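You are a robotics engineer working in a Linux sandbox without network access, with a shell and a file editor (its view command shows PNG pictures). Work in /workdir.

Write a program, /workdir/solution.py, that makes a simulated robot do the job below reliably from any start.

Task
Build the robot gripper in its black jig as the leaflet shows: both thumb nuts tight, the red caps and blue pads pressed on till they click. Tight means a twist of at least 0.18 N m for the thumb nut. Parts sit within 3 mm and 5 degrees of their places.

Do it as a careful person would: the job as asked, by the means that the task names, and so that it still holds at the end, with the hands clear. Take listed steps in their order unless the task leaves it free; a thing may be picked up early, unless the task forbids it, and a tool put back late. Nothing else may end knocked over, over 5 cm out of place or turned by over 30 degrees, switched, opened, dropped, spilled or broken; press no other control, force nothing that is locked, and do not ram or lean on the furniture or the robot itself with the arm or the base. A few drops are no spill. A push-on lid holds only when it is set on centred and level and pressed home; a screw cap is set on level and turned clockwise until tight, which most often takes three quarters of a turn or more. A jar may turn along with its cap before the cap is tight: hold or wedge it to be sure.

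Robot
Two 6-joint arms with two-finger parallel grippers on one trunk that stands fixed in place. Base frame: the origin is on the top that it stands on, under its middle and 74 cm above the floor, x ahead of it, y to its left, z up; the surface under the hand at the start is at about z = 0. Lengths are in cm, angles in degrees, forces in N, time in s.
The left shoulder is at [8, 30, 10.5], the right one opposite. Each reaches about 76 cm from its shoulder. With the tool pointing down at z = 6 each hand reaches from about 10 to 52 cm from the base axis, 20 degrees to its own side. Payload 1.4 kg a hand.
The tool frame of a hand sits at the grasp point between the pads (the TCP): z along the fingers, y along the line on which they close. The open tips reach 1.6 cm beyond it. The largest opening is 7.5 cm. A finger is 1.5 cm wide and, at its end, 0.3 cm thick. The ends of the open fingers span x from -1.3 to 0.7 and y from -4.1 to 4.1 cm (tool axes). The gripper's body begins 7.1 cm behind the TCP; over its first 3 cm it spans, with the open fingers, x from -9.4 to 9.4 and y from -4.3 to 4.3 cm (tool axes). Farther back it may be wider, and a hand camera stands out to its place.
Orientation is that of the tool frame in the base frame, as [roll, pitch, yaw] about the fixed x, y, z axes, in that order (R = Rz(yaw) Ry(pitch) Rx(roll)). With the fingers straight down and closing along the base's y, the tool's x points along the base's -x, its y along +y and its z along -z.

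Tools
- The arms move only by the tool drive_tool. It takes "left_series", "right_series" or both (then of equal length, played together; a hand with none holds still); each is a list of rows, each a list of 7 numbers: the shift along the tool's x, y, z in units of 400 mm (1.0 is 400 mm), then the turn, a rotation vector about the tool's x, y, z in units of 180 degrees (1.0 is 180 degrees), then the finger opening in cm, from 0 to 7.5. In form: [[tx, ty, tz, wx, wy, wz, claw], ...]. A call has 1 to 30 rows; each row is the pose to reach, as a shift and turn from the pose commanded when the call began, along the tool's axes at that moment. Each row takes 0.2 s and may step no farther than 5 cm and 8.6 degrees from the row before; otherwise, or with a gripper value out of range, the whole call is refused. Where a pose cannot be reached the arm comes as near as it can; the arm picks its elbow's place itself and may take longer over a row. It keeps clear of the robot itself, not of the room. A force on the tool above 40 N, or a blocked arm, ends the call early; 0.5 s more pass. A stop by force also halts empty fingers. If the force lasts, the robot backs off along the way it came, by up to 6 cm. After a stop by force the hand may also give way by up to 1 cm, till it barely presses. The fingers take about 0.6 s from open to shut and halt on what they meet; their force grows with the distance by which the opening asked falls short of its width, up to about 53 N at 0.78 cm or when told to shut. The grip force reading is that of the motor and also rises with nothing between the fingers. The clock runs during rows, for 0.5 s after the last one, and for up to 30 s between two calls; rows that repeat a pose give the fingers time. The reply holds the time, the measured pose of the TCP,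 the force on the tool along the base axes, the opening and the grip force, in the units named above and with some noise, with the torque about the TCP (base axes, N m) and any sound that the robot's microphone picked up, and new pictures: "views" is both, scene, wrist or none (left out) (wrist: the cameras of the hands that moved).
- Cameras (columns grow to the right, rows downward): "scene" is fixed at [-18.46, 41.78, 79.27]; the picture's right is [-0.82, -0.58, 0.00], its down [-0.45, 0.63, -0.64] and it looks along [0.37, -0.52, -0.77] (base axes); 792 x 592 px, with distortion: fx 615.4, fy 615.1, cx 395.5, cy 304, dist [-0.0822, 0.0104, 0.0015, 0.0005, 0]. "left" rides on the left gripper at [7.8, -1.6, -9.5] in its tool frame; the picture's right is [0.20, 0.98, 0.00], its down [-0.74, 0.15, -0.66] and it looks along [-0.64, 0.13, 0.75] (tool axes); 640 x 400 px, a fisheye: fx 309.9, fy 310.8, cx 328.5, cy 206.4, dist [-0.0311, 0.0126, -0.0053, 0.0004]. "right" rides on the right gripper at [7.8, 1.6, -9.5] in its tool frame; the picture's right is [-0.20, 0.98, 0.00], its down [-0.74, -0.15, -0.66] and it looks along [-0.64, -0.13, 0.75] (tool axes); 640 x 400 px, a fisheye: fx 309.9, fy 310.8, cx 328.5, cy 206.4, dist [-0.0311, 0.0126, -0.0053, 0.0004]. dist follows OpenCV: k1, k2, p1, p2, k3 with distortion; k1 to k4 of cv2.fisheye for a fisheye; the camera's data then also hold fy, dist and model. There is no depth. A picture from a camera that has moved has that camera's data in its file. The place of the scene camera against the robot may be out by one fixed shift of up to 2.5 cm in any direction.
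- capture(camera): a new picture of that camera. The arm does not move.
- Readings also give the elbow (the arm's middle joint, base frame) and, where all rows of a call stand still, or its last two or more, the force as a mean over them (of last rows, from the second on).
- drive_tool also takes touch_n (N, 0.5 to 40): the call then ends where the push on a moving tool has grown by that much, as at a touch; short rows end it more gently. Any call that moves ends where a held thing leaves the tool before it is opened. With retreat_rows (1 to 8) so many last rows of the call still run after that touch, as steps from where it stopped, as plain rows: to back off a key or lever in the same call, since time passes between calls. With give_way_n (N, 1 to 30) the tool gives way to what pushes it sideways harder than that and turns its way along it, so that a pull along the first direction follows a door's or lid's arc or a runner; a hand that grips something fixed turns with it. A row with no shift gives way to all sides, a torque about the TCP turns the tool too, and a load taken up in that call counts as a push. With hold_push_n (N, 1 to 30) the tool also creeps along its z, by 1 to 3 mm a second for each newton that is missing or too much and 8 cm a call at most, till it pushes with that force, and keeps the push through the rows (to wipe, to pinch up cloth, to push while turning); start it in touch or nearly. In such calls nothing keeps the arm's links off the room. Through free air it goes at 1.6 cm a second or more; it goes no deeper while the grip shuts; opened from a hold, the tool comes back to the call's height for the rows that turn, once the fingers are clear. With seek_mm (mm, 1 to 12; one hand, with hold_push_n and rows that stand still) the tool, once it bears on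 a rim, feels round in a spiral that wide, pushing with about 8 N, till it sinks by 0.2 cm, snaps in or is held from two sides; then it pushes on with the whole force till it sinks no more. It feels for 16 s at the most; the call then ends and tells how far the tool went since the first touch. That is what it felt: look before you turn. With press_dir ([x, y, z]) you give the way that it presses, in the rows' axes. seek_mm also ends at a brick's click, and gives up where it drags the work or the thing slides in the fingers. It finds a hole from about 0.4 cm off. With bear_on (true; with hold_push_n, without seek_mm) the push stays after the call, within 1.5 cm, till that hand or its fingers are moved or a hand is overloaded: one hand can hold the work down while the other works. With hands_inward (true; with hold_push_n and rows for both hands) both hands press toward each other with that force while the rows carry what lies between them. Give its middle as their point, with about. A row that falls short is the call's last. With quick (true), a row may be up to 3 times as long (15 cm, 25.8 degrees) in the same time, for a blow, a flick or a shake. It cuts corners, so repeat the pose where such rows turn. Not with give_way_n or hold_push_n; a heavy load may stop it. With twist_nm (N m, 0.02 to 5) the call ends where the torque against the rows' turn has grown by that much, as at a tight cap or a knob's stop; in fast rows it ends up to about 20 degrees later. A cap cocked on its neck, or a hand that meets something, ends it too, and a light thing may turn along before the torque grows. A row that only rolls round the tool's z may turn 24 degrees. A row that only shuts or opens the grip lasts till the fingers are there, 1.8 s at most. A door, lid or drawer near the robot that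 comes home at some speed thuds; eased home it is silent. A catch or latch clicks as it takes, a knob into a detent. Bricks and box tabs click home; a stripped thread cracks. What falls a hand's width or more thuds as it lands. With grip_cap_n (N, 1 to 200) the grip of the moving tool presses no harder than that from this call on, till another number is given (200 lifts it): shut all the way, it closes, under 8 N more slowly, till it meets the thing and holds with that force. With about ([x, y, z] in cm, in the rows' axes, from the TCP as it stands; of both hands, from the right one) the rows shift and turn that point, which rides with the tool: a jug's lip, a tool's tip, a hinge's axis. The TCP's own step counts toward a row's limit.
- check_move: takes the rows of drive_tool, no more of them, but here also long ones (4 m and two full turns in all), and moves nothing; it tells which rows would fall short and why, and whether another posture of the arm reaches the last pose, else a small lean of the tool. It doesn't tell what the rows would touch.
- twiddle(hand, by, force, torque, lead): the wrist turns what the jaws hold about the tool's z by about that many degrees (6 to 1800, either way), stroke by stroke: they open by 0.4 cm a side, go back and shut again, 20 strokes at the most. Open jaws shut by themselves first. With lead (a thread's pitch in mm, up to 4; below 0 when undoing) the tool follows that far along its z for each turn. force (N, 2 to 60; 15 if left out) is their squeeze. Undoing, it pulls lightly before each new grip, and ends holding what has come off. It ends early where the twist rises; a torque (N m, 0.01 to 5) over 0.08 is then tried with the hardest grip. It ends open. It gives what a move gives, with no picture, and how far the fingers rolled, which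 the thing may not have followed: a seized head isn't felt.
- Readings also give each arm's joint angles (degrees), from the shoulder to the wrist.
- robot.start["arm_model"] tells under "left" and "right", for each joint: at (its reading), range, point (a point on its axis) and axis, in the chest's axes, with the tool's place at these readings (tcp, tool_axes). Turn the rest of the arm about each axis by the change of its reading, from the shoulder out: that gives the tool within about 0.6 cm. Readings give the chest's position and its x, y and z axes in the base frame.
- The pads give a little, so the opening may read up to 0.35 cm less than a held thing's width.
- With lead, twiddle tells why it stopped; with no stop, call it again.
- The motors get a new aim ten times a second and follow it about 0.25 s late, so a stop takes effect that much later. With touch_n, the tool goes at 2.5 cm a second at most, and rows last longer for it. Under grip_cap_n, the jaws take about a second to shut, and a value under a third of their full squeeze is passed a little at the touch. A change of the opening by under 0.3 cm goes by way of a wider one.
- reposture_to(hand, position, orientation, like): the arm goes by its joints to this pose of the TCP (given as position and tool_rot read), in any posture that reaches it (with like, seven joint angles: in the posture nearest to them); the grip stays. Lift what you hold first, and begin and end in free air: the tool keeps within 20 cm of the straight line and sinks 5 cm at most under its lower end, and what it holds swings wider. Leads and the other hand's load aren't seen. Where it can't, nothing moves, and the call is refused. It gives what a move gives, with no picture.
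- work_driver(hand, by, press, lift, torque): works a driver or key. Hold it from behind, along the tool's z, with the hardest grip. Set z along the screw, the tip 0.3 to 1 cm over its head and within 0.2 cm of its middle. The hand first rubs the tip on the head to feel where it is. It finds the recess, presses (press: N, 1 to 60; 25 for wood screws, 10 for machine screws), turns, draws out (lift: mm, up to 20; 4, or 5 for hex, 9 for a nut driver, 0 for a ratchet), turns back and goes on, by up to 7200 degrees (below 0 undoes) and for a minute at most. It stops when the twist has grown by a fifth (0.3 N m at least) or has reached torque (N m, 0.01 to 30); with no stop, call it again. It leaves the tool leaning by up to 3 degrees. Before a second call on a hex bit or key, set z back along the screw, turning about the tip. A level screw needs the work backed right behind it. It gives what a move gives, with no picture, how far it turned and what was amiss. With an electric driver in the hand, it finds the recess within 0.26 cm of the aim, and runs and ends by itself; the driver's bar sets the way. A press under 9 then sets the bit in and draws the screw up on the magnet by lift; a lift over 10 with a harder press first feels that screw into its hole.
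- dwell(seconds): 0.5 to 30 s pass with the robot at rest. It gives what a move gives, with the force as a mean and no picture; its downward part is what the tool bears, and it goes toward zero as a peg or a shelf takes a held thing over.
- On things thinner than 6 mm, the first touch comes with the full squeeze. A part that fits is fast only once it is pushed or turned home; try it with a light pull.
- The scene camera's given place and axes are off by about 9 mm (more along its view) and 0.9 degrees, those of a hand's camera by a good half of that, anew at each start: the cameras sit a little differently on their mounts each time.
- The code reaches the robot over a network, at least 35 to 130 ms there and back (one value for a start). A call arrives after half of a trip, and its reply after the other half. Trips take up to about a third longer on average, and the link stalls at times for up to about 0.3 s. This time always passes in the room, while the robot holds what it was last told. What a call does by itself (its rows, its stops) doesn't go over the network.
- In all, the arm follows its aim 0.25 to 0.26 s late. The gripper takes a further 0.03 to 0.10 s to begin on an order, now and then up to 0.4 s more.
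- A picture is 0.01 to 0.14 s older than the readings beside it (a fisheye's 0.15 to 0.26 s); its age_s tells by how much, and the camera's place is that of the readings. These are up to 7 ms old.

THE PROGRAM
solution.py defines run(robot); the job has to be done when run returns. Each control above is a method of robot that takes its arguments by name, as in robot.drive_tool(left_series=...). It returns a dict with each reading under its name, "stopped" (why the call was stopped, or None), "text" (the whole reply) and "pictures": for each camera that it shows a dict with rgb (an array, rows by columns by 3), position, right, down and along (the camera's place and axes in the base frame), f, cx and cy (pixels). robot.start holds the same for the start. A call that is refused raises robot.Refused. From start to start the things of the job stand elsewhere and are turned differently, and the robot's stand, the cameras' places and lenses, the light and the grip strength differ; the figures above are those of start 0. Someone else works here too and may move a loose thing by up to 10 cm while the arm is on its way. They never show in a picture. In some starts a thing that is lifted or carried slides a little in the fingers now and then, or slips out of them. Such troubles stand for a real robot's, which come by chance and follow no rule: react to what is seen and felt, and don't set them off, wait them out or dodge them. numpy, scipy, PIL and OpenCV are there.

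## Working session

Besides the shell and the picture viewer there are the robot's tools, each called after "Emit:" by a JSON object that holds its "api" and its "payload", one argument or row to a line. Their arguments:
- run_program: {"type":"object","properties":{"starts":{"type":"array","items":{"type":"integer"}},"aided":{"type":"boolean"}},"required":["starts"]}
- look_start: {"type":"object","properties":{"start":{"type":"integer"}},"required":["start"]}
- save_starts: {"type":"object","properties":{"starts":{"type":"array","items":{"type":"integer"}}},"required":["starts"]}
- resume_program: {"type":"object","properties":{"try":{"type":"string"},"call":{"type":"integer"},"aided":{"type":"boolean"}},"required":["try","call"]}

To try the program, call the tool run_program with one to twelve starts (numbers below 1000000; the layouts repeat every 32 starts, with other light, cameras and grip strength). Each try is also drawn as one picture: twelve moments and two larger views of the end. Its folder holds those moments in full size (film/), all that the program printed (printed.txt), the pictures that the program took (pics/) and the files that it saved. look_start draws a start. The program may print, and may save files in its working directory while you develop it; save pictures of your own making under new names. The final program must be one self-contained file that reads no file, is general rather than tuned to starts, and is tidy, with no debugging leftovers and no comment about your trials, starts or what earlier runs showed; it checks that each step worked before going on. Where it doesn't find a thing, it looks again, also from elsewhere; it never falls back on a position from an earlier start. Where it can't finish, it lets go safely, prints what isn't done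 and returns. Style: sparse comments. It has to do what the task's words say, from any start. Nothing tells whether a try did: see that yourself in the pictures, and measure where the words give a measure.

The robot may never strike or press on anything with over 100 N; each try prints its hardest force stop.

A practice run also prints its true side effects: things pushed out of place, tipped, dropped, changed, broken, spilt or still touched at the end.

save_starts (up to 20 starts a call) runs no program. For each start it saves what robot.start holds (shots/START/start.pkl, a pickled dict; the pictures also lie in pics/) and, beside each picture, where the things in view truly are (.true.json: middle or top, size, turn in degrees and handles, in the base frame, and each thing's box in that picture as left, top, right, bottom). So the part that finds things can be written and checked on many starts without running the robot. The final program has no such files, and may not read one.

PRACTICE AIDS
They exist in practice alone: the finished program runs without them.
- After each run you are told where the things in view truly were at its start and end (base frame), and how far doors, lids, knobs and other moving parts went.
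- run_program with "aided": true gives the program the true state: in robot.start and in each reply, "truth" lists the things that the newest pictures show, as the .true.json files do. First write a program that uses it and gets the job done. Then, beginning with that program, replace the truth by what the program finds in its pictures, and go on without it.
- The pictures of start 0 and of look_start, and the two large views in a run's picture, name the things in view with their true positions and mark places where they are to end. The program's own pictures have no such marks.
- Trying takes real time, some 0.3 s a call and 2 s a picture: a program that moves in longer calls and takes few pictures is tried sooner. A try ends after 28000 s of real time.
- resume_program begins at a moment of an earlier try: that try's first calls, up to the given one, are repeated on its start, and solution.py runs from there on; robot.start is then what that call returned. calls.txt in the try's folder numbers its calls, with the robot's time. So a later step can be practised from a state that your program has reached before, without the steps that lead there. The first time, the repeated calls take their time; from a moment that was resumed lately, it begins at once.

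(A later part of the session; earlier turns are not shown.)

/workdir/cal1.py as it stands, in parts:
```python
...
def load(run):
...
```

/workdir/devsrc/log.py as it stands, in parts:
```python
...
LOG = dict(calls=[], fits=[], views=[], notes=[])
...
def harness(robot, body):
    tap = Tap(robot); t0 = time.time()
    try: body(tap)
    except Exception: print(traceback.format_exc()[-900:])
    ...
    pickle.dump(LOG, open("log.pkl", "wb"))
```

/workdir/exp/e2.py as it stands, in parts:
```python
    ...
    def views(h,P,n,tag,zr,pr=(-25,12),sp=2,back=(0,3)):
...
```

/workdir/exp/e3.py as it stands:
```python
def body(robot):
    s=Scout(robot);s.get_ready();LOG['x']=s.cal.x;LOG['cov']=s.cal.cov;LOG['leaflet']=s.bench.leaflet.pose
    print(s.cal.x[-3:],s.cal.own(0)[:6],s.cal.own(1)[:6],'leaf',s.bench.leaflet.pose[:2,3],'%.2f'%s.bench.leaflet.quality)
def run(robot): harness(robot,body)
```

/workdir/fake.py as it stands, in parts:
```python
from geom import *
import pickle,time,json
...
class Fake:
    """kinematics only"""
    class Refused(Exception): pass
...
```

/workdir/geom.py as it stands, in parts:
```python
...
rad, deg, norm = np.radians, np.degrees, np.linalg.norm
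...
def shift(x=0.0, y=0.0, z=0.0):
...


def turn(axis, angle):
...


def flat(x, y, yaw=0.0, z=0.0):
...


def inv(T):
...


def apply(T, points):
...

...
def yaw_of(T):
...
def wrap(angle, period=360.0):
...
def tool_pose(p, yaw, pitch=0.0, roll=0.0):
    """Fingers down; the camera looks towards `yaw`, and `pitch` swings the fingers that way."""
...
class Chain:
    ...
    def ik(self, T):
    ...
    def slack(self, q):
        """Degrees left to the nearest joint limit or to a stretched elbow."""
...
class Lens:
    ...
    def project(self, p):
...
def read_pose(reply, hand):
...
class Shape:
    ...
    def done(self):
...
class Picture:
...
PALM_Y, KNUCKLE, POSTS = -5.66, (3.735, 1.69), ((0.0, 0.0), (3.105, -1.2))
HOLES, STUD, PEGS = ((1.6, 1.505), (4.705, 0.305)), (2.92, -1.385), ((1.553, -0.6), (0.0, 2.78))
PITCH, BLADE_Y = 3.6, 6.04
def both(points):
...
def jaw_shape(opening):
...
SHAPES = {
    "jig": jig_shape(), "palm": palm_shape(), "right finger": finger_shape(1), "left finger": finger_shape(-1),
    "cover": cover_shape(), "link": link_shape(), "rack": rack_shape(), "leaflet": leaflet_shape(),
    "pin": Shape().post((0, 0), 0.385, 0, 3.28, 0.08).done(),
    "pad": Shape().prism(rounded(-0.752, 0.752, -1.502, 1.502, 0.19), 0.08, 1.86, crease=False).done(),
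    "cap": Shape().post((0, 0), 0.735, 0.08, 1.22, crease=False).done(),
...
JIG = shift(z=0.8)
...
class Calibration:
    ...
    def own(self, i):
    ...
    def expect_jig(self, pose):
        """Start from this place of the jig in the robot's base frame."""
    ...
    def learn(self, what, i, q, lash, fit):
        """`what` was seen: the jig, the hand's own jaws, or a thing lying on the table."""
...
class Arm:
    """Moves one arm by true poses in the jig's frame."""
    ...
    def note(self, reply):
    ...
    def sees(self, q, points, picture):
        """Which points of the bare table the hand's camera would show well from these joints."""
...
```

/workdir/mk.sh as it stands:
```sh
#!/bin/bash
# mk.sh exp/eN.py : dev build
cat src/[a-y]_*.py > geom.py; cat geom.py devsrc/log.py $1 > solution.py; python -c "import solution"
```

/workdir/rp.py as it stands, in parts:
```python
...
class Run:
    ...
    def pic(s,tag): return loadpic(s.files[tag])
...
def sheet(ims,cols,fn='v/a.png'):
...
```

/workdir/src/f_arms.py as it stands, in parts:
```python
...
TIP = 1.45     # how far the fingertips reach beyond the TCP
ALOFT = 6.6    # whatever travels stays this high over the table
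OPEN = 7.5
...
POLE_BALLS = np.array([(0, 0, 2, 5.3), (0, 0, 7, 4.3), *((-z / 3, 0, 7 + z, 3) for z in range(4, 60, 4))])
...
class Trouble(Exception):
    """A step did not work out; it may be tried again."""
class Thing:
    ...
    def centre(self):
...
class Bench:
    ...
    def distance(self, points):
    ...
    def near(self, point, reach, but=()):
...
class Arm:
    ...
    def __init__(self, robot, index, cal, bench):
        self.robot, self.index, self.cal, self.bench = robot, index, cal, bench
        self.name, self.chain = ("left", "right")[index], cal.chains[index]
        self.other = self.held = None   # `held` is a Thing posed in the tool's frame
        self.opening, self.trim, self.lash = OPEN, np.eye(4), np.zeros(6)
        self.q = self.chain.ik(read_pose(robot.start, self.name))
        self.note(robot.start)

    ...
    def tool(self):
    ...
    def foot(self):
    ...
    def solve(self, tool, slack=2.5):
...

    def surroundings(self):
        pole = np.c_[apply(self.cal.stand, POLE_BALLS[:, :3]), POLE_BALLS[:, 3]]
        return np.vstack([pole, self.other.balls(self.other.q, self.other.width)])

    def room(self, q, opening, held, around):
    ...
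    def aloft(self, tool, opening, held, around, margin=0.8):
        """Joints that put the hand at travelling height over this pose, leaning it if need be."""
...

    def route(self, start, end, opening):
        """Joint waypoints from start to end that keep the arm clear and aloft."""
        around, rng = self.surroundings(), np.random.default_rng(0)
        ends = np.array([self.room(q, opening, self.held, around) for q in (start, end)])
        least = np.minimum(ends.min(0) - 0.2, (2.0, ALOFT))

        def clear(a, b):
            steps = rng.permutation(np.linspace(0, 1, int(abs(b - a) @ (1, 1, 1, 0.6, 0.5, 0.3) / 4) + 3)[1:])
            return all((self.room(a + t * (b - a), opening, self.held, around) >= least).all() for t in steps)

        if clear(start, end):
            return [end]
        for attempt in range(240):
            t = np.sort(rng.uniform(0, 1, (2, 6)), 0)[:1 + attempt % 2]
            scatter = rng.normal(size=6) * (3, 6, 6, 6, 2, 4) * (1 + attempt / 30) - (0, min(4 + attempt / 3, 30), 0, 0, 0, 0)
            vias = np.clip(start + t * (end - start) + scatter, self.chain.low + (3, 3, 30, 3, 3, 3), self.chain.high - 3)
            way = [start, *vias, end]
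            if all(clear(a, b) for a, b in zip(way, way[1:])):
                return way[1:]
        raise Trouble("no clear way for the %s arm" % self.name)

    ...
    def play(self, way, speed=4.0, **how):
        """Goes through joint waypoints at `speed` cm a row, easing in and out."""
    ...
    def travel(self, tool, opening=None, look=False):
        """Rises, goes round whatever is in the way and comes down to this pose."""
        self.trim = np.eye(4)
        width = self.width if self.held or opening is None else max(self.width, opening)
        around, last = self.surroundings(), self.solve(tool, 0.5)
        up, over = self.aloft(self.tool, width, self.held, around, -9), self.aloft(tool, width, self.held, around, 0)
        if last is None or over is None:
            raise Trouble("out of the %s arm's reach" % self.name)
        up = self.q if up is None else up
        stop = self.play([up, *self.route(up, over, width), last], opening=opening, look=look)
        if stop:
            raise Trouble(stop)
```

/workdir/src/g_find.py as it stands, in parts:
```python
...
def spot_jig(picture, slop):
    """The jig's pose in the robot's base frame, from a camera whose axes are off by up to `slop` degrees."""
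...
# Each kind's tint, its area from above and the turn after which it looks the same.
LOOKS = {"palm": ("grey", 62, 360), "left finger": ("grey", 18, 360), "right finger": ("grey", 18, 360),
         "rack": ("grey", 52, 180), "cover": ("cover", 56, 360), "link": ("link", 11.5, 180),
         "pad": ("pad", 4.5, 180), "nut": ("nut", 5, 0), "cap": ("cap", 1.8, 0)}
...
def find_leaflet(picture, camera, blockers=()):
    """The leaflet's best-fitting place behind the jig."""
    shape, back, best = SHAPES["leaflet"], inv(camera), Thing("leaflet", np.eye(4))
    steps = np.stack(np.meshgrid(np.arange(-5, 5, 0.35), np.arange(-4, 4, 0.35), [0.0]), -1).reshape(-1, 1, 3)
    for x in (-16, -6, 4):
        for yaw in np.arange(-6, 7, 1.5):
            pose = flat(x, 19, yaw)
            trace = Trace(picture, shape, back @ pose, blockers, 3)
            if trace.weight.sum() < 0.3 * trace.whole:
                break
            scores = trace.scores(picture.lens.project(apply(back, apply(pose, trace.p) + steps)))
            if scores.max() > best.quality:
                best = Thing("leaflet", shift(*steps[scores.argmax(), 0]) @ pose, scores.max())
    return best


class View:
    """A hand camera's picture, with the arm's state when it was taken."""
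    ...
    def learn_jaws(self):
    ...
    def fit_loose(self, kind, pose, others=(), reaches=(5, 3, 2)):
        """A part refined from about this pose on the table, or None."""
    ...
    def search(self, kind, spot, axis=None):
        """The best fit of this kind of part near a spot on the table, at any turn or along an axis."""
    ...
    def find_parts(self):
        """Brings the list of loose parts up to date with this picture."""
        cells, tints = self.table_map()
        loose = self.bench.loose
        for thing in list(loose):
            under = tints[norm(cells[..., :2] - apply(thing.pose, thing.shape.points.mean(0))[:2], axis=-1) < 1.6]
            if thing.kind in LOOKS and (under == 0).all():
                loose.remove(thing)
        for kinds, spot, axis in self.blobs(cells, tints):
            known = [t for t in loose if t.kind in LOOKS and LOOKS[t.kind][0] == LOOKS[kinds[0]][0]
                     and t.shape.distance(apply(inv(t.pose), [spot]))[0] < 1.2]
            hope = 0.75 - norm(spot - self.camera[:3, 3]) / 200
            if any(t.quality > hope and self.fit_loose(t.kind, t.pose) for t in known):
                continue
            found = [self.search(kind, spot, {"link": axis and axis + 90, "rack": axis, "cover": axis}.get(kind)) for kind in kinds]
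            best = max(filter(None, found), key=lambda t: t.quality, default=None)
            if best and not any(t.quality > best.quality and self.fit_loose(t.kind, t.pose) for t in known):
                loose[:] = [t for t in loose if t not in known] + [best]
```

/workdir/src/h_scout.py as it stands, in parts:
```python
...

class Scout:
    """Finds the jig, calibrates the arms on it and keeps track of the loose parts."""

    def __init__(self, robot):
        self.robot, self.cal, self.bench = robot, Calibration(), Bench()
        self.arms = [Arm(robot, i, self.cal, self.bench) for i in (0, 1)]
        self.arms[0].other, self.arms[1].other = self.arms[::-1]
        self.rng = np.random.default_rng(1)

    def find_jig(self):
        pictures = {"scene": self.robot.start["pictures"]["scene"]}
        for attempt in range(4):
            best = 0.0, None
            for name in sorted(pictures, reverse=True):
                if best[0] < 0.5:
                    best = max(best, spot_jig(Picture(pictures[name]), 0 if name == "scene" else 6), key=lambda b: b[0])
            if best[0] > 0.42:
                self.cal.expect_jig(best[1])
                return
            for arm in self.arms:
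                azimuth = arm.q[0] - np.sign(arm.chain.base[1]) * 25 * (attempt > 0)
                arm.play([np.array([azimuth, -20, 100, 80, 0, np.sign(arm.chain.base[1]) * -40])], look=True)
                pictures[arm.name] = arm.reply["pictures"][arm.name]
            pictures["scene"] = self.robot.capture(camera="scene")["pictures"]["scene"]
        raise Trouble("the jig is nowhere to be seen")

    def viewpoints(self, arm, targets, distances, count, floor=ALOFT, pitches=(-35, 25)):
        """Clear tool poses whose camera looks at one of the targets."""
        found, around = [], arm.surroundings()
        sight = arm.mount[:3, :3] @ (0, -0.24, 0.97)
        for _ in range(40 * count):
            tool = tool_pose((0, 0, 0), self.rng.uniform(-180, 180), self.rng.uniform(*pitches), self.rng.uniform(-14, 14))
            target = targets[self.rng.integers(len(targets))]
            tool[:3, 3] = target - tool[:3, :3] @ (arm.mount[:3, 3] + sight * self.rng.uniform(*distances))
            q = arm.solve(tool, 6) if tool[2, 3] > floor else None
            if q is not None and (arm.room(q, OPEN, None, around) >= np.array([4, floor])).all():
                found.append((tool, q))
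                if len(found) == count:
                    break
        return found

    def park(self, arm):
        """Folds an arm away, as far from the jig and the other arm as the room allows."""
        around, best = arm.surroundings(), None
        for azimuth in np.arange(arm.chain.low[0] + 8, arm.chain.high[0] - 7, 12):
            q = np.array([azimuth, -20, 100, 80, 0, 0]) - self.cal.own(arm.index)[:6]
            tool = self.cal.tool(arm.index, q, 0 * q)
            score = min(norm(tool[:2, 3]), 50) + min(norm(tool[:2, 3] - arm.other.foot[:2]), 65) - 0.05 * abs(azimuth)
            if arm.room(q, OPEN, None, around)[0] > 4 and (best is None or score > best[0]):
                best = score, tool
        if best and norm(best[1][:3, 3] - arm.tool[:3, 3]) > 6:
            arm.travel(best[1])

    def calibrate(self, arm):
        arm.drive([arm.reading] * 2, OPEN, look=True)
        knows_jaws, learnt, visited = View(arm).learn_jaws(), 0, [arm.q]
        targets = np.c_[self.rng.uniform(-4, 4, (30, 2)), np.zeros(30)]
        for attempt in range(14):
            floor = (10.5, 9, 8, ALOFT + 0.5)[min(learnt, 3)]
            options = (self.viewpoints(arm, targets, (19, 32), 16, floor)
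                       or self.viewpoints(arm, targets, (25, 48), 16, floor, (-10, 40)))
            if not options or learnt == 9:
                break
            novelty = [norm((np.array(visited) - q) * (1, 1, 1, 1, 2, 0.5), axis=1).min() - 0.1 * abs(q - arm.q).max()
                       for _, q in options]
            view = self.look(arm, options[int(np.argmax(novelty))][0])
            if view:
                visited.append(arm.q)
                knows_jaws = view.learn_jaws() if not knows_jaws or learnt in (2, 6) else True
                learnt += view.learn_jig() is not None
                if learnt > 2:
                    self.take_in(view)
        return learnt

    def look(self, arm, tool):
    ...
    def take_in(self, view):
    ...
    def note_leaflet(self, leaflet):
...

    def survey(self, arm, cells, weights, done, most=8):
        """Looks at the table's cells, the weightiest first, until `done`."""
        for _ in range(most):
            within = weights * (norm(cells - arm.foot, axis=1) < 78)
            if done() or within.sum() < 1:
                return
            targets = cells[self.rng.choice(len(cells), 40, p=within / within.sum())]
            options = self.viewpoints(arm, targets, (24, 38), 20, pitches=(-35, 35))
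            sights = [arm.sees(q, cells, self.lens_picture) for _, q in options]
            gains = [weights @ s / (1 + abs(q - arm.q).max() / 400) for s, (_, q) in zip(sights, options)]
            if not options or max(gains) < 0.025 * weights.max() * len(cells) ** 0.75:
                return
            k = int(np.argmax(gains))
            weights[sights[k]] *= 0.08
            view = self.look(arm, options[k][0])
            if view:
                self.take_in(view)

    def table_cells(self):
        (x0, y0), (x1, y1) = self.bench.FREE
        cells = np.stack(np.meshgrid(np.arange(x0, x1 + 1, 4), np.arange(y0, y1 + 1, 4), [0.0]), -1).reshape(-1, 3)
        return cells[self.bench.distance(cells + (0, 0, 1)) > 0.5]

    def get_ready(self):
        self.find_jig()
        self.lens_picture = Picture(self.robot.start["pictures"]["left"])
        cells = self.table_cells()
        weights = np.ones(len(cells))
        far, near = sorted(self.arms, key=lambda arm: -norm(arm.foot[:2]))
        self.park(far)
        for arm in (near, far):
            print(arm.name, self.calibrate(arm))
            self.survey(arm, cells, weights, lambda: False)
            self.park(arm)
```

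```bash
cd /workdir; sed -n 12,29p exp/e1.py; cat exp/mini.py | head -50
```

```text
            p[:2]-=heading(yaw)*rng.uniform(0,3)
            T=tool_pose(p,yaw,pitch,roll)
            if c.slack(T)<4 or min(c.slack(x) for x in m.path(h,m.cmd[h],T))<3: continue
            if max(apply(T,[[9,0,-9],[-9,0,-9],[0,5,-9],[0,-5,-9],[-9,0,-25]])[:,0])>50: continue
            m.go(h,T,pic=True,tag='view');n+=1
        T0=tool_pose(J+[0,0,6],az+20*sg)
        m.go(h,T0)
        for k in range(10):
            T=shift(*rng.uniform(-.3,.3,3))@T0
            q=c.ik(T);qa=c.ik(shift(z=1.5)@T);dq=qa-q;dq[[0,4,5]]=[1,1.5,2]
            rows=[c.fk(q+dq*f) for f in (1,1,.75,.5,.25,0,0,0)]
            m.play(h,rows,pic=k%2==0,tag='same')
        for k in range(10):
            T=shift(*rng.uniform(-.3,.3,3))@T0
            q=c.ik(T);dq=np.array([.8,.8,-1.2,1.5,1.5,2])*rng.choice([-1,1])
            rows=[c.fk(q+dq*f) for f in (1,1,-.8,-.8,.6,.6,-.45,-.45,.3,.3,-.2,-.2,.1,.1,0,0,0)]
            m.play(h,rows,pic=k%2==0,tag='dither')
        m.go(h,tool_pose([30,sg*20,11],az))
import pickle,time
class Mini:
    def __init__(s,robot):
        s.robot=robot;s.log=[];s.ch={'left':Chain(1),'right':Chain(-1)};s.last=robot.start
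        s.cmd={h:s.pose(h) for h in s.ch};s.g={'left':7.5,'right':7.5}
    def pose(s,h):
        T=shift(*s.last[h+'_position']);T[:3,:3]=Rotation.from_euler('xyz',s.last[h+'_tool_rot'],degrees=True).as_matrix();return T
    def play(s,h,poses,pic=False,tag='',g=None,**kw):
        if g is not None: s.g[h]=g
        while poses:
            part,poses=poses[:28],poses[28:]
            rows=[[*(v[:3]/40),*(v[3:]/180),s.g[h]] for v in [to_vec(inv(s.cmd[h])@T) for T in part]]
            r=s.robot.drive_tool(**{h+'_series':rows},views='wrist' if pic and not poses else 'none',**kw)
            s.last=r;s.cmd[h]=part[-1]
            if 'out of reach' in r['text'] or r['stopped']:
                print(tag,h,r['stopped'],[l for l in r['text'].split('\n') if 'reach' in l]);s.cmd[h]=s.pose(h);poses=[]
        s.log.append((tag,h,s.cmd[h],dict(r)))
        return r
    def path(s,h,A,B,v=3.5,w=7):
        c=s.ch[h];a,b=c.polar(A),c.polar(B);n=1
        while True:
            P=[c.from_polar(a+(b-a)*k/n) for k in range(n+1)]
            d=np.array([to_vec(inv(P[k])@P[k+1]) for k in range(n)])
            if norm(d[:,:3],axis=1).max()<v and norm(d[:,3:],axis=1).max()<w: return P[1:]
            n+=1
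    def go(s,h,T,pic=False,tag='',g=None,hold=0):
        P=s.path(h,s.cmd[h],T)
        if min(s.ch[h].slack(x) for x in P)<1.5: print('skip',tag,h,T[:3,3],s.ch[h].ik(T));return None
        return s.play(h,P+[T]*(2 if pic else hold),pic,tag,g)
    def save(s): pickle.dump((s.robot.start,s.log),open('log.pkl','wb'))
```

```bash
cd /workdir; cat > src/i_grasp.py <<'E'


# ---------------------------------------------------------------- choosing grasps

# Where a part is held: the spots, the hand's yaw there (None for any), its width, the fingertips' height.
FINGER_GRIP = ((0, 2.5), (0, 3.2)), 90, 1.6, 0.3
GRIPS = {"palm": (((2.3, 0), (-2.3, 0)), 0, 4.97, 0.65), "left finger": FINGER_GRIP, "right finger": FINGER_GRIP,
         "pin": (((0, 0),), None, 0.8, 2.0), "link": (((0, 0), (0, 1.3), (0, -1.3)), 90, 1.56, 0.18),
         "cover": (((0, 0), (2.5, 0), (-2.5, 0)), 0, 4.97, 0.18), "nut": (((0, 0),), None, 2.52, 0.65),
         "pad": (((0, 0),), 90, 1.5, 0.7), "cap": (((0, 0),), None, 1.47, 0.3)}
HOVER = 3.5


class Grasp:
    """The tool's pose in a part's frame, and how wide the jaws stand to take it and to leave it."""

    def __init__(self, kind, spot, yaw, pitch):
        _, _, self.width, tips = GRIPS[kind]
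        touch = tips + 0.35 * np.cos(rad(pitch)) + 0.6 * abs(np.sin(rad(pitch)))
        self.kind, self.pitch = kind, pitch
        self.tool = tool_pose((*spot, touch), yaw, pitch) @ shift(z=0.35 - TIP)
        self.wide, self.free = self.width + 1.3, self.width + 0.7
        self.cost = abs(pitch) / 10 + (pitch > 20) + 0.3 * norm(np.subtract(spot, GRIPS[kind][0][0])) * (kind != "palm")


@lru_cache(None)
def grasps(kind):
    spots, yaw = GRIPS[kind][:2]
    yaws = [0] if yaw is None else [yaw, yaw + 180]
    found = [Grasp(kind, s, a, pitch) for s in spots for a in yaws for pitch in (0, -8, 8, -15, 15, 22, 30)]
    return sorted(found, key=lambda g: g.cost)


def twins(kind, pose):
    """The poses in which a part looks the same as at this one."""
    step = 15 if GRIPS[kind][1] is None else LOOKS[kind][2]
    return [pose @ turn(2, a) for a in range(0, 360, step)]


def strain(arm, tool, opening, but=(), rise=HOVER):
    """How awkward it is for the arm to come down to this pose; None if it cannot."""
    q, above = arm.solve(tool, 3), arm.solve(shift(z=rise) @ tool, 3)
    if q is None or above is None:
        return None
    around, balls = arm.surroundings(arm.other.rest), arm.balls(q, opening)[12:25]
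    room = min(arm.room(joints, opening, None, around)[0] for joints in (q, above))
    room = min(room, 1 + (balls[:, 2] - balls[:, 3]).min())
    others = arm.bench.near(tool[:3, 3], 14, but)
    for thing in others:
        room = min(room, 1 + (thing.shape.distance(apply(inv(thing.pose), balls[:, :3])) - balls[:, 3]).min())
    if room < 1.2:
        return None
    gap = arm.bench.gap(jaw_shape(round(opening, 1)), tool, others)
    if gap < 0.08:
        return None
    return 8 / min(arm.chain.slack(q), arm.chain.slack(above)) + 1.5 / min(room, 4) + 0.15 / min(gap, 0.8) + abs(q[4]) / 30


def best_twin(arm, grasp, pose, opening, but=(), rise=HOVER):
    """The least strain with which this grasp reaches the part at this pose, and the part's twin for it."""
    options = [(strain(arm, twin @ grasp.tool, opening, but, rise), twin) for twin in twins(grasp.kind, pose)]
    return min((o for o in options if o[0] is not None), key=lambda o: o[0], default=None)
E
python - <<'E'
s=open('/workdir/src/f_arms.py').read()
s=s.replace('''    def surroundings(self):
        pole = np.c_[apply(self.cal.stand, POLE_BALLS[:, :3]), POLE_BALLS[:, 3]]
        return np.vstack([pole, self.other.balls(self.other.q, self.other.width)])
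''','''    def surroundings(self, other_q=None):
        pole = np.c_[apply(self.cal.stand, POLE_BALLS[:, :3]), POLE_BALLS[:, 3]]
        return np.vstack([pole, self.other.balls(self.other.q if other_q is None else other_q, self.other.width)])
''')
s=s.replace('''        self.q = self.chain.ik(read_pose(robot.start, self.name))
''','''        self.q = self.rest = self.chain.ik(read_pose(robot.start, self.name))
''')
s=s.replace('''    def route(self, start, end, opening):
        """Joint waypoints from start to end that keep the arm clear and aloft."""
        around, rng = self.surroundings(), np.random.default_rng(0)
''','''    def ease(self, q, opening, around):
        """Small steps of the joints that take the arm away from whatever it is close to."""
        def comfort(q):
            room, height = self.room(q, opening, self.held, around)
            return min(room, 2.5) + min(height, ALOFT) - 9 * (self.chain.slack(q) < 2)
        way = [q]
        while len(way) < 9 and comfort(way[-1]) < 2.2 + ALOFT:
            q = max(way[-1] + 2.5 * np.vstack([np.eye(6), -np.eye(6)]), key=comfort)
            if comfort(q) < comfort(way[-1]) + 0.05:
                break
            way.append(q)
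        return way

    def route(self, start, end, opening):
        """Joint waypoints from start to end that keep the arm clear and aloft."""
        around, rng = self.surroundings(), np.random.default_rng(0)
        (*leave, start), (*arrive, end) = (self.ease(q, opening, around) for q in (start, end))
''')
s=s.replace('''        if clear(start, end):
            return [end]
''','''        if clear(start, end):
            return [*leave, start, end, *arrive[::-1]]
''').replace("                return way[1:]\n","                return [*leave, *way, *arrive[::-1]]\n")
s=s.replace("self.play([up, *self.route(up, over, width), last]","self.play([*self.route(up, over, width), last]")
open('/workdir/src/f_arms.py','w').write(s)
s=open('/workdir/src/g_find.py').read()
s=s.replace("for x in (-16, -6, 4):","for x in (-6, 4):")
open('/workdir/src/g_find.py','w').write(s)
s=open('/workdir/src/h_scout.py').read()
a=s.index('    def find_jig'); b=s.index('    def viewpoints')
s=s[:a]+'''    def find_jig(self):
        """Looks with the scene camera, then with the hands drawn in, sweeping them round."""
        pictures = [Picture(self.robot.start["pictures"]["scene"])]
        for swing in (0, 25, 50, -25, None):
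            for picture in pictures:
                score, pose = spot_jig(picture, 6 * picture.lens.fisheye)
                if score > 0.42:
                    self.cal.expect_jig(pose)
                    return self.note_leaflet(find_leaflet(picture, JIG @ inv(pose) @ picture.given))
            if swing is None:
                raise Trouble("the jig is nowhere to be seen")
            pictures = []
            for arm in self.arms:
                side = np.sign(arm.chain.base[1])
                arm.play([np.array([arm.rest[0] - side * swing, *FOLDED, 0, -40 * side])], look=True)
                pictures.append(View(arm).picture)
            pictures.insert(0, Picture(self.robot.capture(camera="scene")["pictures"]["scene"]))

'''+s[b:]
a=s.index('    def park'); b=s.index('    def calibrate')
s=s[:a]+'''    def choose_rest(self, arm):
        """A folded posture, as far from the parts and the other arm as the room allows."""
        around, best = arm.surroundings(), -np.inf
        for azimuth in np.arange(arm.chain.low[0] + 8, arm.chain.high[0] - 7, 12):
            q = np.array([azimuth, *FOLDED, 0, 0]) - self.cal.own(arm.index)[:6]
            hand = self.cal.tool(arm.index, q, 0 * q)[:2, 3]
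            score = min(norm(hand), 45) + min(norm(hand - arm.other.foot[:2]), 65) - 0.08 * abs(azimuth)
            if arm.room(q, OPEN, None, around)[0] > 4 and score > best:
                best, arm.rest = score, q

    def park(self, arm):
        if abs(arm.q - arm.rest).max() > 8:
            arm.travel(self.cal.tool(arm.index, arm.rest, arm.lash))

'''+s[b:]
s=s.replace('''        self.park(far)
        for arm in (near, far):
            print(arm.name, self.calibrate(arm))
''','''        self.choose_rest(far)
        self.choose_rest(near)
        for arm in (near, far):
            self.park(arm.other)
            self.calibrate(arm)
''').replace('''lambda: False)
            self.park(arm)
''','''lambda: False)
''').replace('''class Scout:''','''FOLDED = -20, 100, 80


class Scout:''')
open('/workdir/src/h_scout.py','w').write(s)
E
./mk.sh exp/e3.py; cat > t_plan.py <<'E'
from fake import *
import sys
NAME={'gripper palm':'palm','left gripper finger':'left finger','right gripper finger':'right finger','pivot pin':'pin','finger link':'link','palm cover':'cover','finger pad':'pad','pin cap':'cap','thumb nut':'nut'}
def seats():
    palm=JIG@shift(0,PALM_Y); out=[('palm',palm)]
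    out+=[(k,JIG@shift(m*KNUCKLE[0],KNUCKLE[1])) for k,m in(('left finger',-1),('right finger',1))]
    out+=[('pin',palm@shift(*h,.4)) for h in both(HOLES)]
    for h,p in zip(both(HOLES),both(np.add(POSTS,KNUCKLE))):
        a=np.add(h,(0,PALM_Y));d=p-a; out.append(('link',JIG@flat(*(a+p)/2,deg(np.arctan2(d[1],d[0]))-90,1.4)))
    out+=[('cover',palm@shift(z=2.45))]+[('nut',palm@shift(*s,3.25)) for s in both([STUD])]
    out+=[('pad',JIG@shift(m*KNUCKLE[0],KNUCKLE[1]+BLADE_Y,.55)) for m in (1,-1)]+[('cap',JIG@shift(*p,2.4)) for p in both(np.add(POSTS,KNUCKLE))]
    return out
for n in map(int,sys.argv[1:]):
    r=Fake(n); s=Scout(r); t=time.time()
    try: s.find_jig()
    except Exception as e: print(n,'nojig'); continue
    for a in s.arms: s.choose_rest(a)
    T=json.load(open(f'shots/{n}/pics/000_scene.true.json'))['things']
    for x in T: s.bench.loose.append(Thing(NAME[x['name']],s.cal.stand@flat(*x['centre'][:2],x['yaw'],x['foot_top_z'][0])@shift(*-SHAPES[NAME[x['name']]].centre[:2])))
    res=[]
    for kind,seat in seats():
        th=next((t for t in s.bench.loose if t.kind==kind),None)
        if th:
            best=None;pick=None
            for g in grasps(kind):
                if kind=='nut' and g.pitch: 
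                    pick=pick or any(best_twin(a,g,th.pose,g.wide,[th]) for a in s.arms); continue
                for a in s.arms:
                    p=best_twin(a,g,th.pose,g.wide,[th]); pick=pick or p
                    q=p and best_twin(a,g,seat,g.free)
                    if q and (best is None or p[0]+q[0]+g.cost<best[0]): best=(p[0]+q[0]+g.cost,a.name[0],g.pitch)
                if best and best[0]<g.cost+1.5: break
            res.append('%s%d'%best[1:] if best else kind+(':RELAY' if pick else ':NONE(%.0f,%.0f)'%tuple(th.pose[:2,3])))
            s.bench.loose.remove(th)
        s.bench.built.append(Thing(kind,seat))
    print(n,'leaf %.2f'%s.bench.leaflet.quality,' '.join(res),'%.0fs'%(time.time()-t))
E
python t_plan.py $(seq 0 15) > /tmp/p1 & python t_plan.py $(seq 16 31) > /tmp/p2; wait; cat /tmp/p1 /tmp/p2
```

```text
0 leaf 0.65 l8 l8 r-15 r0 r0 r0 r0 r8 link:NONE(20,20) r0 r-8 r0 l0 r0 r0 r0 4s
1 leaf 0.77 r0 r0 r0 r0 r0 r0 r0 r0 r8 r0 r-8 r0 r0 r0 r0 r0 3s
2 leaf 0.75 r0 left finger:RELAY right finger:RELAY r0 r0 r0 r0 r0 r0 r0 r0 r8 nut:RELAY pad:NONE(16,-21) r0 r-8 2s
3 leaf 0.73 l0 l0 right finger:RELAY r0 r0 r0 r0 l0 l8 r0 r15 l0 l0 r22 r0 l0 3s
4 leaf 0.75 palm:RELAY left finger:RELAY right finger:RELAY r0 r0 r0 r0 r0 l0 r0 r0 l0 l0 r0 r0 r0 3s
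5 leaf 0.74 r0 r15 right finger:NONE(-34,27) r0 r0 r0 r0 r-15 r0 r30 r0 r0 r0 r0 r0 r0 2s
6 leaf 0.65 r0 l15 right finger:RELAY r0 r0 r0 r0 r30 r0 r0 r8 cover:RELAY r0 r0 r0 r0 2s
7 leaf 0.76 palm:RELAY left finger:RELAY r0 r0 r0 r0 r0 r0 r0 r8 link:NONE(-0,-22) r0 r0 pad:NONE(23,26) r0 r15 2s
8 leaf 0.73 r0 left finger:RELAY r0 r0 r0 r0 r0 r0 r0 r0 r0 r0 r0 r0 r0 cap:NONE(32,18) 3s
9 leaf 0.75 r0 left finger:RELAY l22 r0 r0 r0 r0 r0 r0 r0 r0 r0 l0 r0 r0 r0 4s
10 leaf 0.55 l0 l0 l0 l0 l0 l0 l0 l0 link:RELAY l22 l0 cover:NONE(-49,5) nut:RELAY l0 l0 l0 4s
11 leaf 0.64 l8 left finger:NONE(-48,12) right finger:RELAY r0 r0 r0 r0 r0 r0 r0 l0 r8 nut:RELAY r0 r0 r0 2s
12 leaf 0.62 r0 left finger:RELAY l22 r0 r0 r0 r0 r0 r0 r0 r0 cover:RELAY nut:RELAY r8 r0 r0 3s
13 leaf 0.60 r0 r0 right finger:RELAY r0 r0 r0 r0 r0 r0 r0 r0 l15 nut:RELAY r0 r0 r0 2s
14 leaf 0.70 palm:RELAY l0 l0 r0 r0 r0 r0 r0 l0 r0 r8 l0 l0 r8 r0 r0 2s
15 leaf 0.58 l0 left finger:NONE(-34,21) l0 r0 r0 r0 r0 r0 r8 r-15 r15 l0 l0 r15 r0 l0 3s
16 nojig
17 leaf 0.58 r0 r0 r0 r0 r0 r0 r0 r0 link:NONE(6,-17) r0 r0 nut:RELAY r0 r0 r0 r0 3s
18 leaf 0.72 r0 r0 right finger:RELAY r0 r0 r0 r0 r0 r0 r30 r0 r22 r0 pad:RELAY cap:NONE(10,-23) r0 3s
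19 leaf 0.70 r0 left finger:RELAY right finger:RELAY r0 r0 r0 r0 r0 r0 r0 r22 r0 r0 pad:RELAY cap:NONE(2,-20) r0 3s
20 leaf 0.68 r0 r8 r0 r0 r0 r0 r0 r0 r0 r-8 r0 cover:RELAY nut:RELAY pad:NONE(20,-21) r0 r0 3s
21 leaf 0.58 l0 left finger:RELAY r0 r0 r0 r0 r0 r0 r0 r0 r0 l8 l0 r8 r0 l0 3s
22 leaf 0.61 l8 l15 right finger:RELAY r0 r0 r0 r0 r0 r-8 r0 r-8 r0 nut:RELAY r0 r0 r0 2s
23 leaf 0.72 l0 l0 r0 r0 r0 r0 r0 r0 l0 r0 r30 l0 l0 l8 r0 r0 3s
24 leaf 0.75 palm:RELAY l0 right finger:RELAY r0 r0 r0 r0 r0 link:NONE(33,-17) link:NONE(31,26) r15 cover:RELAY l0 r8 r15 r15 5s
25 leaf 0.59 palm:RELAY left finger:RELAY l15 r0 r0 r0 r0 r0 r0 r0 link:NONE(28,-15) r0 l0 r8 r0 r0 3s
26 leaf 0.70 r0 left finger:RELAY right finger:RELAY r0 r0 r0 r0 r0 r0 r15 r0 r0 r0 pad:NONE(16,-13) r0 r0 3s
27 leaf 0.76 l0 l0 l0 r0 r0 r0 r0 r0 l8 r0 l8 l-15 l0 pad:RELAY l0 l0 3s
28 leaf 0.76 palm:RELAY l0 l15 r0 r0 r0 r0 r0 r0 r0 r0 l0 l0 r0 r0 l0 3s
29 leaf 0.65 l0 left finger:RELAY right finger:RELAY r0 r0 r0 r0 r0 l8 r8 r15 cover:RELAY l0 l8 r0 l0 3s
30 leaf 0.68 r0 l22 right finger:NONE(-32,26) r0 r0 r0 r0 r0 link:NONE(16,-17) r0 r0 r15 nut:RELAY r0 r0 r0 2s
31 leaf 0.65 palm:RELAY l0 right finger:NONE(-46,11) r0 r0 r0 r0 r0 r8 r0 r15 cover:RELAY l0 pad:NONE(14,22) l0 r0 3s
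```

```bash
cd /workdir; cat > t_none.py <<'E'
import sys; sys.argv=sys.argv[:1]
from t_plan import *
def why(arm,tool,opening,but):
    q, above = arm.solve(tool, 3), arm.solve(shift(z=HOVER) @ tool, 3)
    if q is None or above is None: return 0,'ik'
    around=arm.surroundings(arm.other.rest); r={}
    for j in (q,above):
        balls=arm.balls(j,opening); own,hand,moving=balls[:7],balls[13:],balls[2:]
        for k,v in (('bounds',(arm.bench.BOUNDS.distance(moving[:,:3])-moving[:,3]).min()),('leaf',(arm.bench.leaflet.shape.distance(apply(inv(arm.bench.leaflet.pose),moving[:,:3]))-moving[:,3]).min()),('around',(cdist(moving[:,:3],around[:,:3])-moving[:,3:]-around[:,3]).min()),('self',(cdist(hand[:,:3],own[:,:3])-hand[:,3:]-own[:,3]).min()),('table',1+(balls[12:25,2]-balls[12:25,3]).min())):
            r[k]=min(r.get(k,9),v)
    r['gap']=1.12+arm.bench.gap(jaw_shape(round(opening,1)),tool,arm.bench.near(tool[:3,3],14,but))
    k=min(r,key=r.get); return 100+r[k],'%s%.1f'%(k,r[k])
for n in range(32):
    r=Fake(n); s=Scout(r)
    try: s.find_jig()
    except Exception as e: continue
    for a in s.arms: s.choose_rest(a)
    T=json.load(open(f'shots/{n}/pics/000_scene.true.json'))['things']
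    for x in T: s.bench.loose.append(Thing(NAME[x['name']],s.cal.stand@flat(*x['centre'][:2],x['yaw'],x['foot_top_z'][0])@shift(*-SHAPES[NAME[x['name']]].centre[:2])))
    for th in s.bench.loose:
        if any(best_twin(a,g,th.pose,g.wide,[th]) for g in grasps(th.kind) for a in s.arms): continue
        out=[]
        for a in s.arms:
            b=max((why(a,tw@g.tool,g.wide,[th])+(g.pitch,) for g in grasps(th.kind) for tw in twins(th.kind,th.pose)))
            d=th.centre-a.foot
            out.append('%s r%.0f rel%.0f %s p%d'%(a.name[0],norm(d[:2]),wrap(yaw_of(th.pose)+(GRIPS[th.kind][1] or 0)-deg(np.arctan2(d[1],d[0])),180),b[1],b[2]))
        print(n,th.kind,th.centre[:2].round(),out)
E
python t_none.py
```

```text
0 link [20. 20.] ['l r74 rel33 ik p30', 'r r42 rel-21 leaf-0.1 p22']
2 pad [ 16. -21.] ['l r71 rel8 ik p30', 'r r13 rel-25 self0.7 p-15']
5 right finger [-34.  24.] ['l r54 rel68 ik p30', 'r r64 rel8 ik p30']
7 link [ -0. -22.] ['l r67 rel77 ik p30', 'r r9 rel38 self-1.3 p-15']
7 pad [23. 26.] ['l r105 rel37 ik p30', 'r r62 rel7 ik p30']
8 cap [32. 18.] ['l r108 rel20 ik p30', 'r r59 rel-5 ik p30']
10 cover [-49.   5.] ['l r33 rel-65 around-3.0 p30', 'r r39 rel47 bounds-3.1 p-8']
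10 nut [-34.  -4.] ['l r22 rel28 around0.9 p-15', 'r r38 rel18 around1.2 p0']
11 left finger [-45.  10.] ['l r39 rel23 bounds-1.2 p30', 'r r75 rel-30 ik p30']
15 left finger [-31.  23.] ['l r51 rel88 ik p30', 'r r84 rel43 ik p30']
17 link [  6. -17.] ['l r59 rel-44 ik p30', 'r r12 rel47 self1.1 p-15']
18 cap [ 10. -23.] ['l r67 rel18 ik p30', 'r r9 rel-14 self0.2 p-15']
19 cap [  2. -20.] ['l r66 rel58 ik p30', 'r r9 rel19 self0.1 p-15']
20 pad [ 20. -21.] ['l r65 rel-82 ik p30', 'r r8 rel46 self-1.2 p0']
24 link [ 33. -17.] ['l r60 rel68 ik p30', 'r r11 rel-18 self-1.0 p-15']
24 link [31. 26.] ['l r78 rel-34 ik p30', 'r r53 rel-85 ik p30']
25 link [ 28. -15.] ['l r64 rel9 ik p30', 'r r11 rel-55 self1.1 p-8']
26 pad [ 16. -13.] ['l r63 rel-83 ik p30', 'r r13 rel25 self0.4 p-15']
30 right finger [-30.  24.] ['l r53 rel-87 ik p30', 'r r68 rel36 ik p30']
30 link [ 16. -17.] ['l r62 rel31 ik p30', 'r r10 rel-46 self-0.3 p-15']
31 right finger [-43.  10.] ['l r41 rel-90 bounds0.4 p15', 'r r85 rel50 ik p30']
31 pad [14. 22.] ['l r65 rel49 ik p30', 'r r52 rel-11 leaf-2.9 p30']
```

```bash
cd /workdir; cat > t_see.py <<'E'
import sys; sys.argv=sys.argv[:1]
from t_plan import *
from rp import sheet
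ims=[]
for n,p in ((31,(14,22)),(31,(-43,10)),(0,(20,20)),(11,(-45,10)),(7,(0,-22)),(20,(20,-21)),(19,(2,-20)),(24,(33,-17)),(10,(-49,5)),(7,(23,26)),(15,(-31,23)),(5,(-34,24))):
    r=Fake(n); s=Scout(r); s.find_jig(); P=Picture(r.start['pictures']['scene'])
    uv=P.lens.project(apply(inv(s.cal.stand@P.given),(*p,0))).astype(int)
    im=cv2.copyMakeBorder(P.rgb,100,100,100,100,0)[uv[1]+20:uv[1]+180,uv[0]+20:uv[0]+180]
    im=cv2.resize(im,None,fx=2.5,fy=2.5,interpolation=cv2.INTER_CUBIC); cv2.circle(im,(200,200),22,(0,255,0)); cv2.putText(im,'%d %s leaf %s'%(n,p,s.bench.leaflet.pose[:2,3].round()),(3,15),0,.5,(0,255,255)); ims.append(im)
sheet(ims,4)
E
python t_see.py
```

```text
(no output)
```

View /workdir/v/a.png

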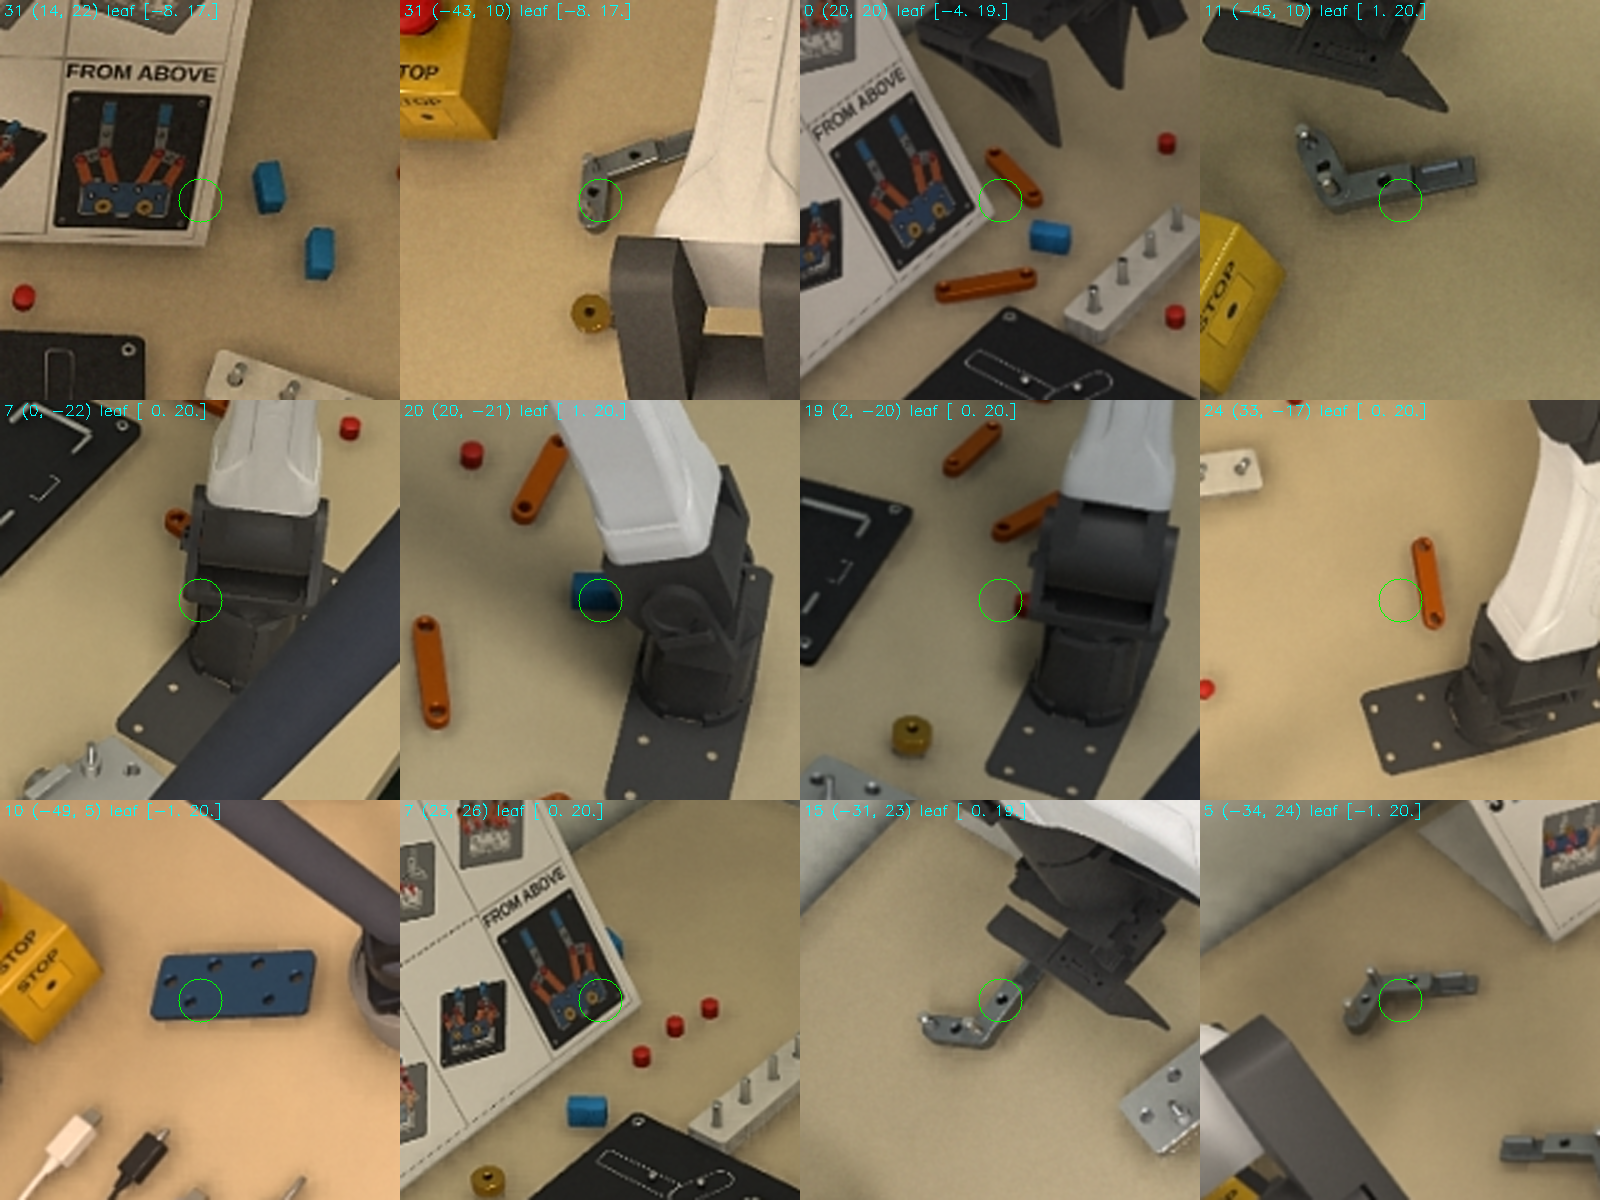

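```bash
cd /workdir; python - <<'E'
s=open('src/h_scout.py').read()
a=s.index('    def survey')
s=s[:a]+'''    def table_cells(self):
        (x0, y0), (x1, y1) = self.bench.FREE
        cells = np.stack(np.meshgrid(np.arange(x0 + 2, x1, 3), np.arange(y0 + 2, y1, 3), [0.7]), -1).reshape(-1, 3)
        robot = np.array([self.cal.stand[:3, 3], *(arm.foot for arm in self.arms)])
        return cells[(self.bench.distance(cells) > 0.8) & (cdist(cells[:, :2], robot[:, :2]).min(1) > 6)
                     & (self.bench.jig.shape.distance(cells - (0, 0, 1)) > 0.5)]

    def survey(self, arm, cells, weights, done, most=10):
        """Looks at the table's cells, the weightiest first, until `done`."""
        for _ in range(most):
            within = weights * (norm(cells - arm.foot, axis=1) < 78)
            if done() or within.sum() < 0.1:
                return
            targets = cells[self.rng.choice(len(cells), 40, p=within / within.sum())]
            options = self.viewpoints(arm, targets, (22, 38), 30, pitches=(-35, 35))
            sights = [arm.sees(q, cells, self.lens_picture) for _, q in options]
            gains = [weights @ s / (1 + abs(q - arm.q).max() / 400) for s, (_, q) in zip(sights, options)]
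            if not options or max(gains) < 0.04 * weights.sum():
                return
            k = int(np.argmax(gains))
            view = self.look(arm, options[k][0])
            weights[sights[k]] *= 0.1 if view else 0.5
            if view:
                self.take_in(view)

    def missing(self, wanted):
        return [kind for kind in set(wanted) if wanted.count(kind) > sum(t.kind == kind and t.quality > 0.45 for t in self.bench.loose)]

    def get_ready(self, wanted):
        self.find_jig()
        self.lens_picture = Picture(self.robot.start["pictures"]["left"])
        far, near = sorted(self.arms, key=lambda arm: -norm(arm.foot[:2]))
        self.choose_rest(far)
        self.choose_rest(near)
        cells = self.table_cells()
        weights = np.ones(len(cells))
        for arm in (far, near):
            self.park(arm.other)
            for view in self.calibrate(arm):
                weights[arm.sees(view.state[1], cells, view.picture)] *= 0.3
            self.survey(arm, cells, weights, lambda: not self.missing(wanted), 8)
'''
s=s.replace('''        knows_jaws, learnt, visited = View(arm).learn_jaws(), 0, [arm.q]''','''        knows_jaws, learnt, visited, views = View(arm).learn_jaws(), 0, [arm.q], []''')
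s=s.replace('''                    self.take_in(view)
        return learnt''','''                    self.take_in(view)
                    views.append(view)
        return views''')
open('src/h_scout.py','w').write(s)

s=open('src/g_find.py').read()
s=s.replace('''            if any(t.quality > hope and self.fit_loose(t.kind, t.pose) for t in known):
                continue
            found = [self.search(kind, spot, {"link": axis and axis + 90, "rack": axis, "cover": axis}.get(kind)) for kind in kinds]
            best = max(filter(None, found), key=lambda t: t.quality, default=None)
            if best and not any(t.quality > best.quality and self.fit_loose(t.kind, t.pose) for t in known):
                loose[:] = [t for t in loose if t not in known] + [best]
''','''            again = [(t.quality, self.fit_loose(t.kind, t.pose)) for t in known]
            quality, best = max((a for a in again if a[1]), key=lambda a: a[0], default=(0, None))
            if quality < hope:
                found = [self.search(kind, spot, {"link": axis and axis + 90, "rack": axis, "cover": axis}.get(kind)) for kind in kinds]
                best = max(filter(None, found), key=lambda t: t.quality, default=None)
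            if best and best.quality > quality:
                loose[:] = [t for t in loose if t not in known] + [best]
            if best and best.fit.support > 0.7 and best.fit.seen > 80 and (best.kind != "link" or best.fit.pose[2, 3] < 20):
                self.cal.learn(best.kind, *self.state, best.fit)
''')
open('src/g_find.py','w').write(s)

s=open('devsrc/log.py').read()
s+='''
Thing.__getstate__ = lambda t: {k: v for k, v in t.__dict__.items() if k not in ("fit", "shape")}
def _tset(t, d): t.__dict__.update(d); t.shape = SHAPES[t.kind]
Thing.__setstate__ = _tset
Arm.__getstate__ = lambda a: {k: v for k, v in a.__dict__.items() if k not in ("robot", "reply")}
Scout.__getstate__ = lambda a: {k: v for k, v in a.__dict__.items() if k not in ("robot",)}
import sys, io, types
class _P(pickle.Pickler):
    def persistent_id(s, o): return o.__name__ if isinstance(o, type) and globals().get(o.__name__) is o and o.__module__ == __name__ else None
class _U(pickle.Unpickler):
    def persistent_load(s, n): return globals()[n]
def checkpoint(s, name=""):
    n = s.robot.n + getattr(s, "n0", 0); s.n_at = n
    pic, s.lens_picture = s.lens_picture, Picture.__new__(Picture); s.lens_picture.lens = pic.lens
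    _P(open("ck_%d.pkl" % n, "wb")).dump(s); s.lens_picture = pic
    LOG["notes"].append((n, "ck", name)); LOG["x"], LOG["cov"], LOG["leaflet"] = s.cal.x, s.cal.cov, s.bench.leaflet.pose
def restore(robot, cls):
    if robot.start["time"] == 0: return None
    s = _U(open(open("/workdir/resume.txt").read().strip(), "rb")).load(); s.__class__ = cls
    s.robot, s.n0 = robot, s.n_at
    for a in s.arms: a.robot = robot; a.note(robot.start)
    return s
'''
open('devsrc/log.py','w').write(s)
open('exp/e4.py','w').write('''
WANTED=["palm","left finger","right finger","rack","cover"]+["link"]*4+["nut","pad"]*2+["cap"]*4
def body(robot):
    s=Scout(robot);s.get_ready(WANTED);checkpoint(s)
    print('missing',s.missing(WANTED),'extra',len(s.bench.loose)-17)
def run(robot): harness(robot,body)
''')
E
./mk.sh exp/e4.py; python t_det.py 008_start0 | tail -2
```

```text
008_start0 28.1s leaflet [-4.   18.85] 0.69
cap 15.5 -0.1 -0 q0.72; cap 34.9 -2.6 0 q0.72; cap 29.8 1.5 0 q0.72; cap 31.9 12.1 0 q0.72; cover -14.1 -1.7 -94 q0.71; left finger -30.0 -0.1 93 q0.59; link 10.3 13.5 -131 q0.70; link 21.5 19.8 159 q0.62; link 11.7 -15.6 166 q0.71; link 26.2 -7.5 159 q0.71; nut -23.9 1.7 0 q0.66; nut -34.3 -14.2 -0 q0.66; pad 16.9 12.4 21 q0.72; pad 42.0 -4.3 35 q0.71; palm -22.4 -19.2 134 q0.58; rack 8.5 17.2 -175 q0.39; rack 17.3 4.7 -179 q0.62; right finger -21.2 13.5 172 q0.56
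```

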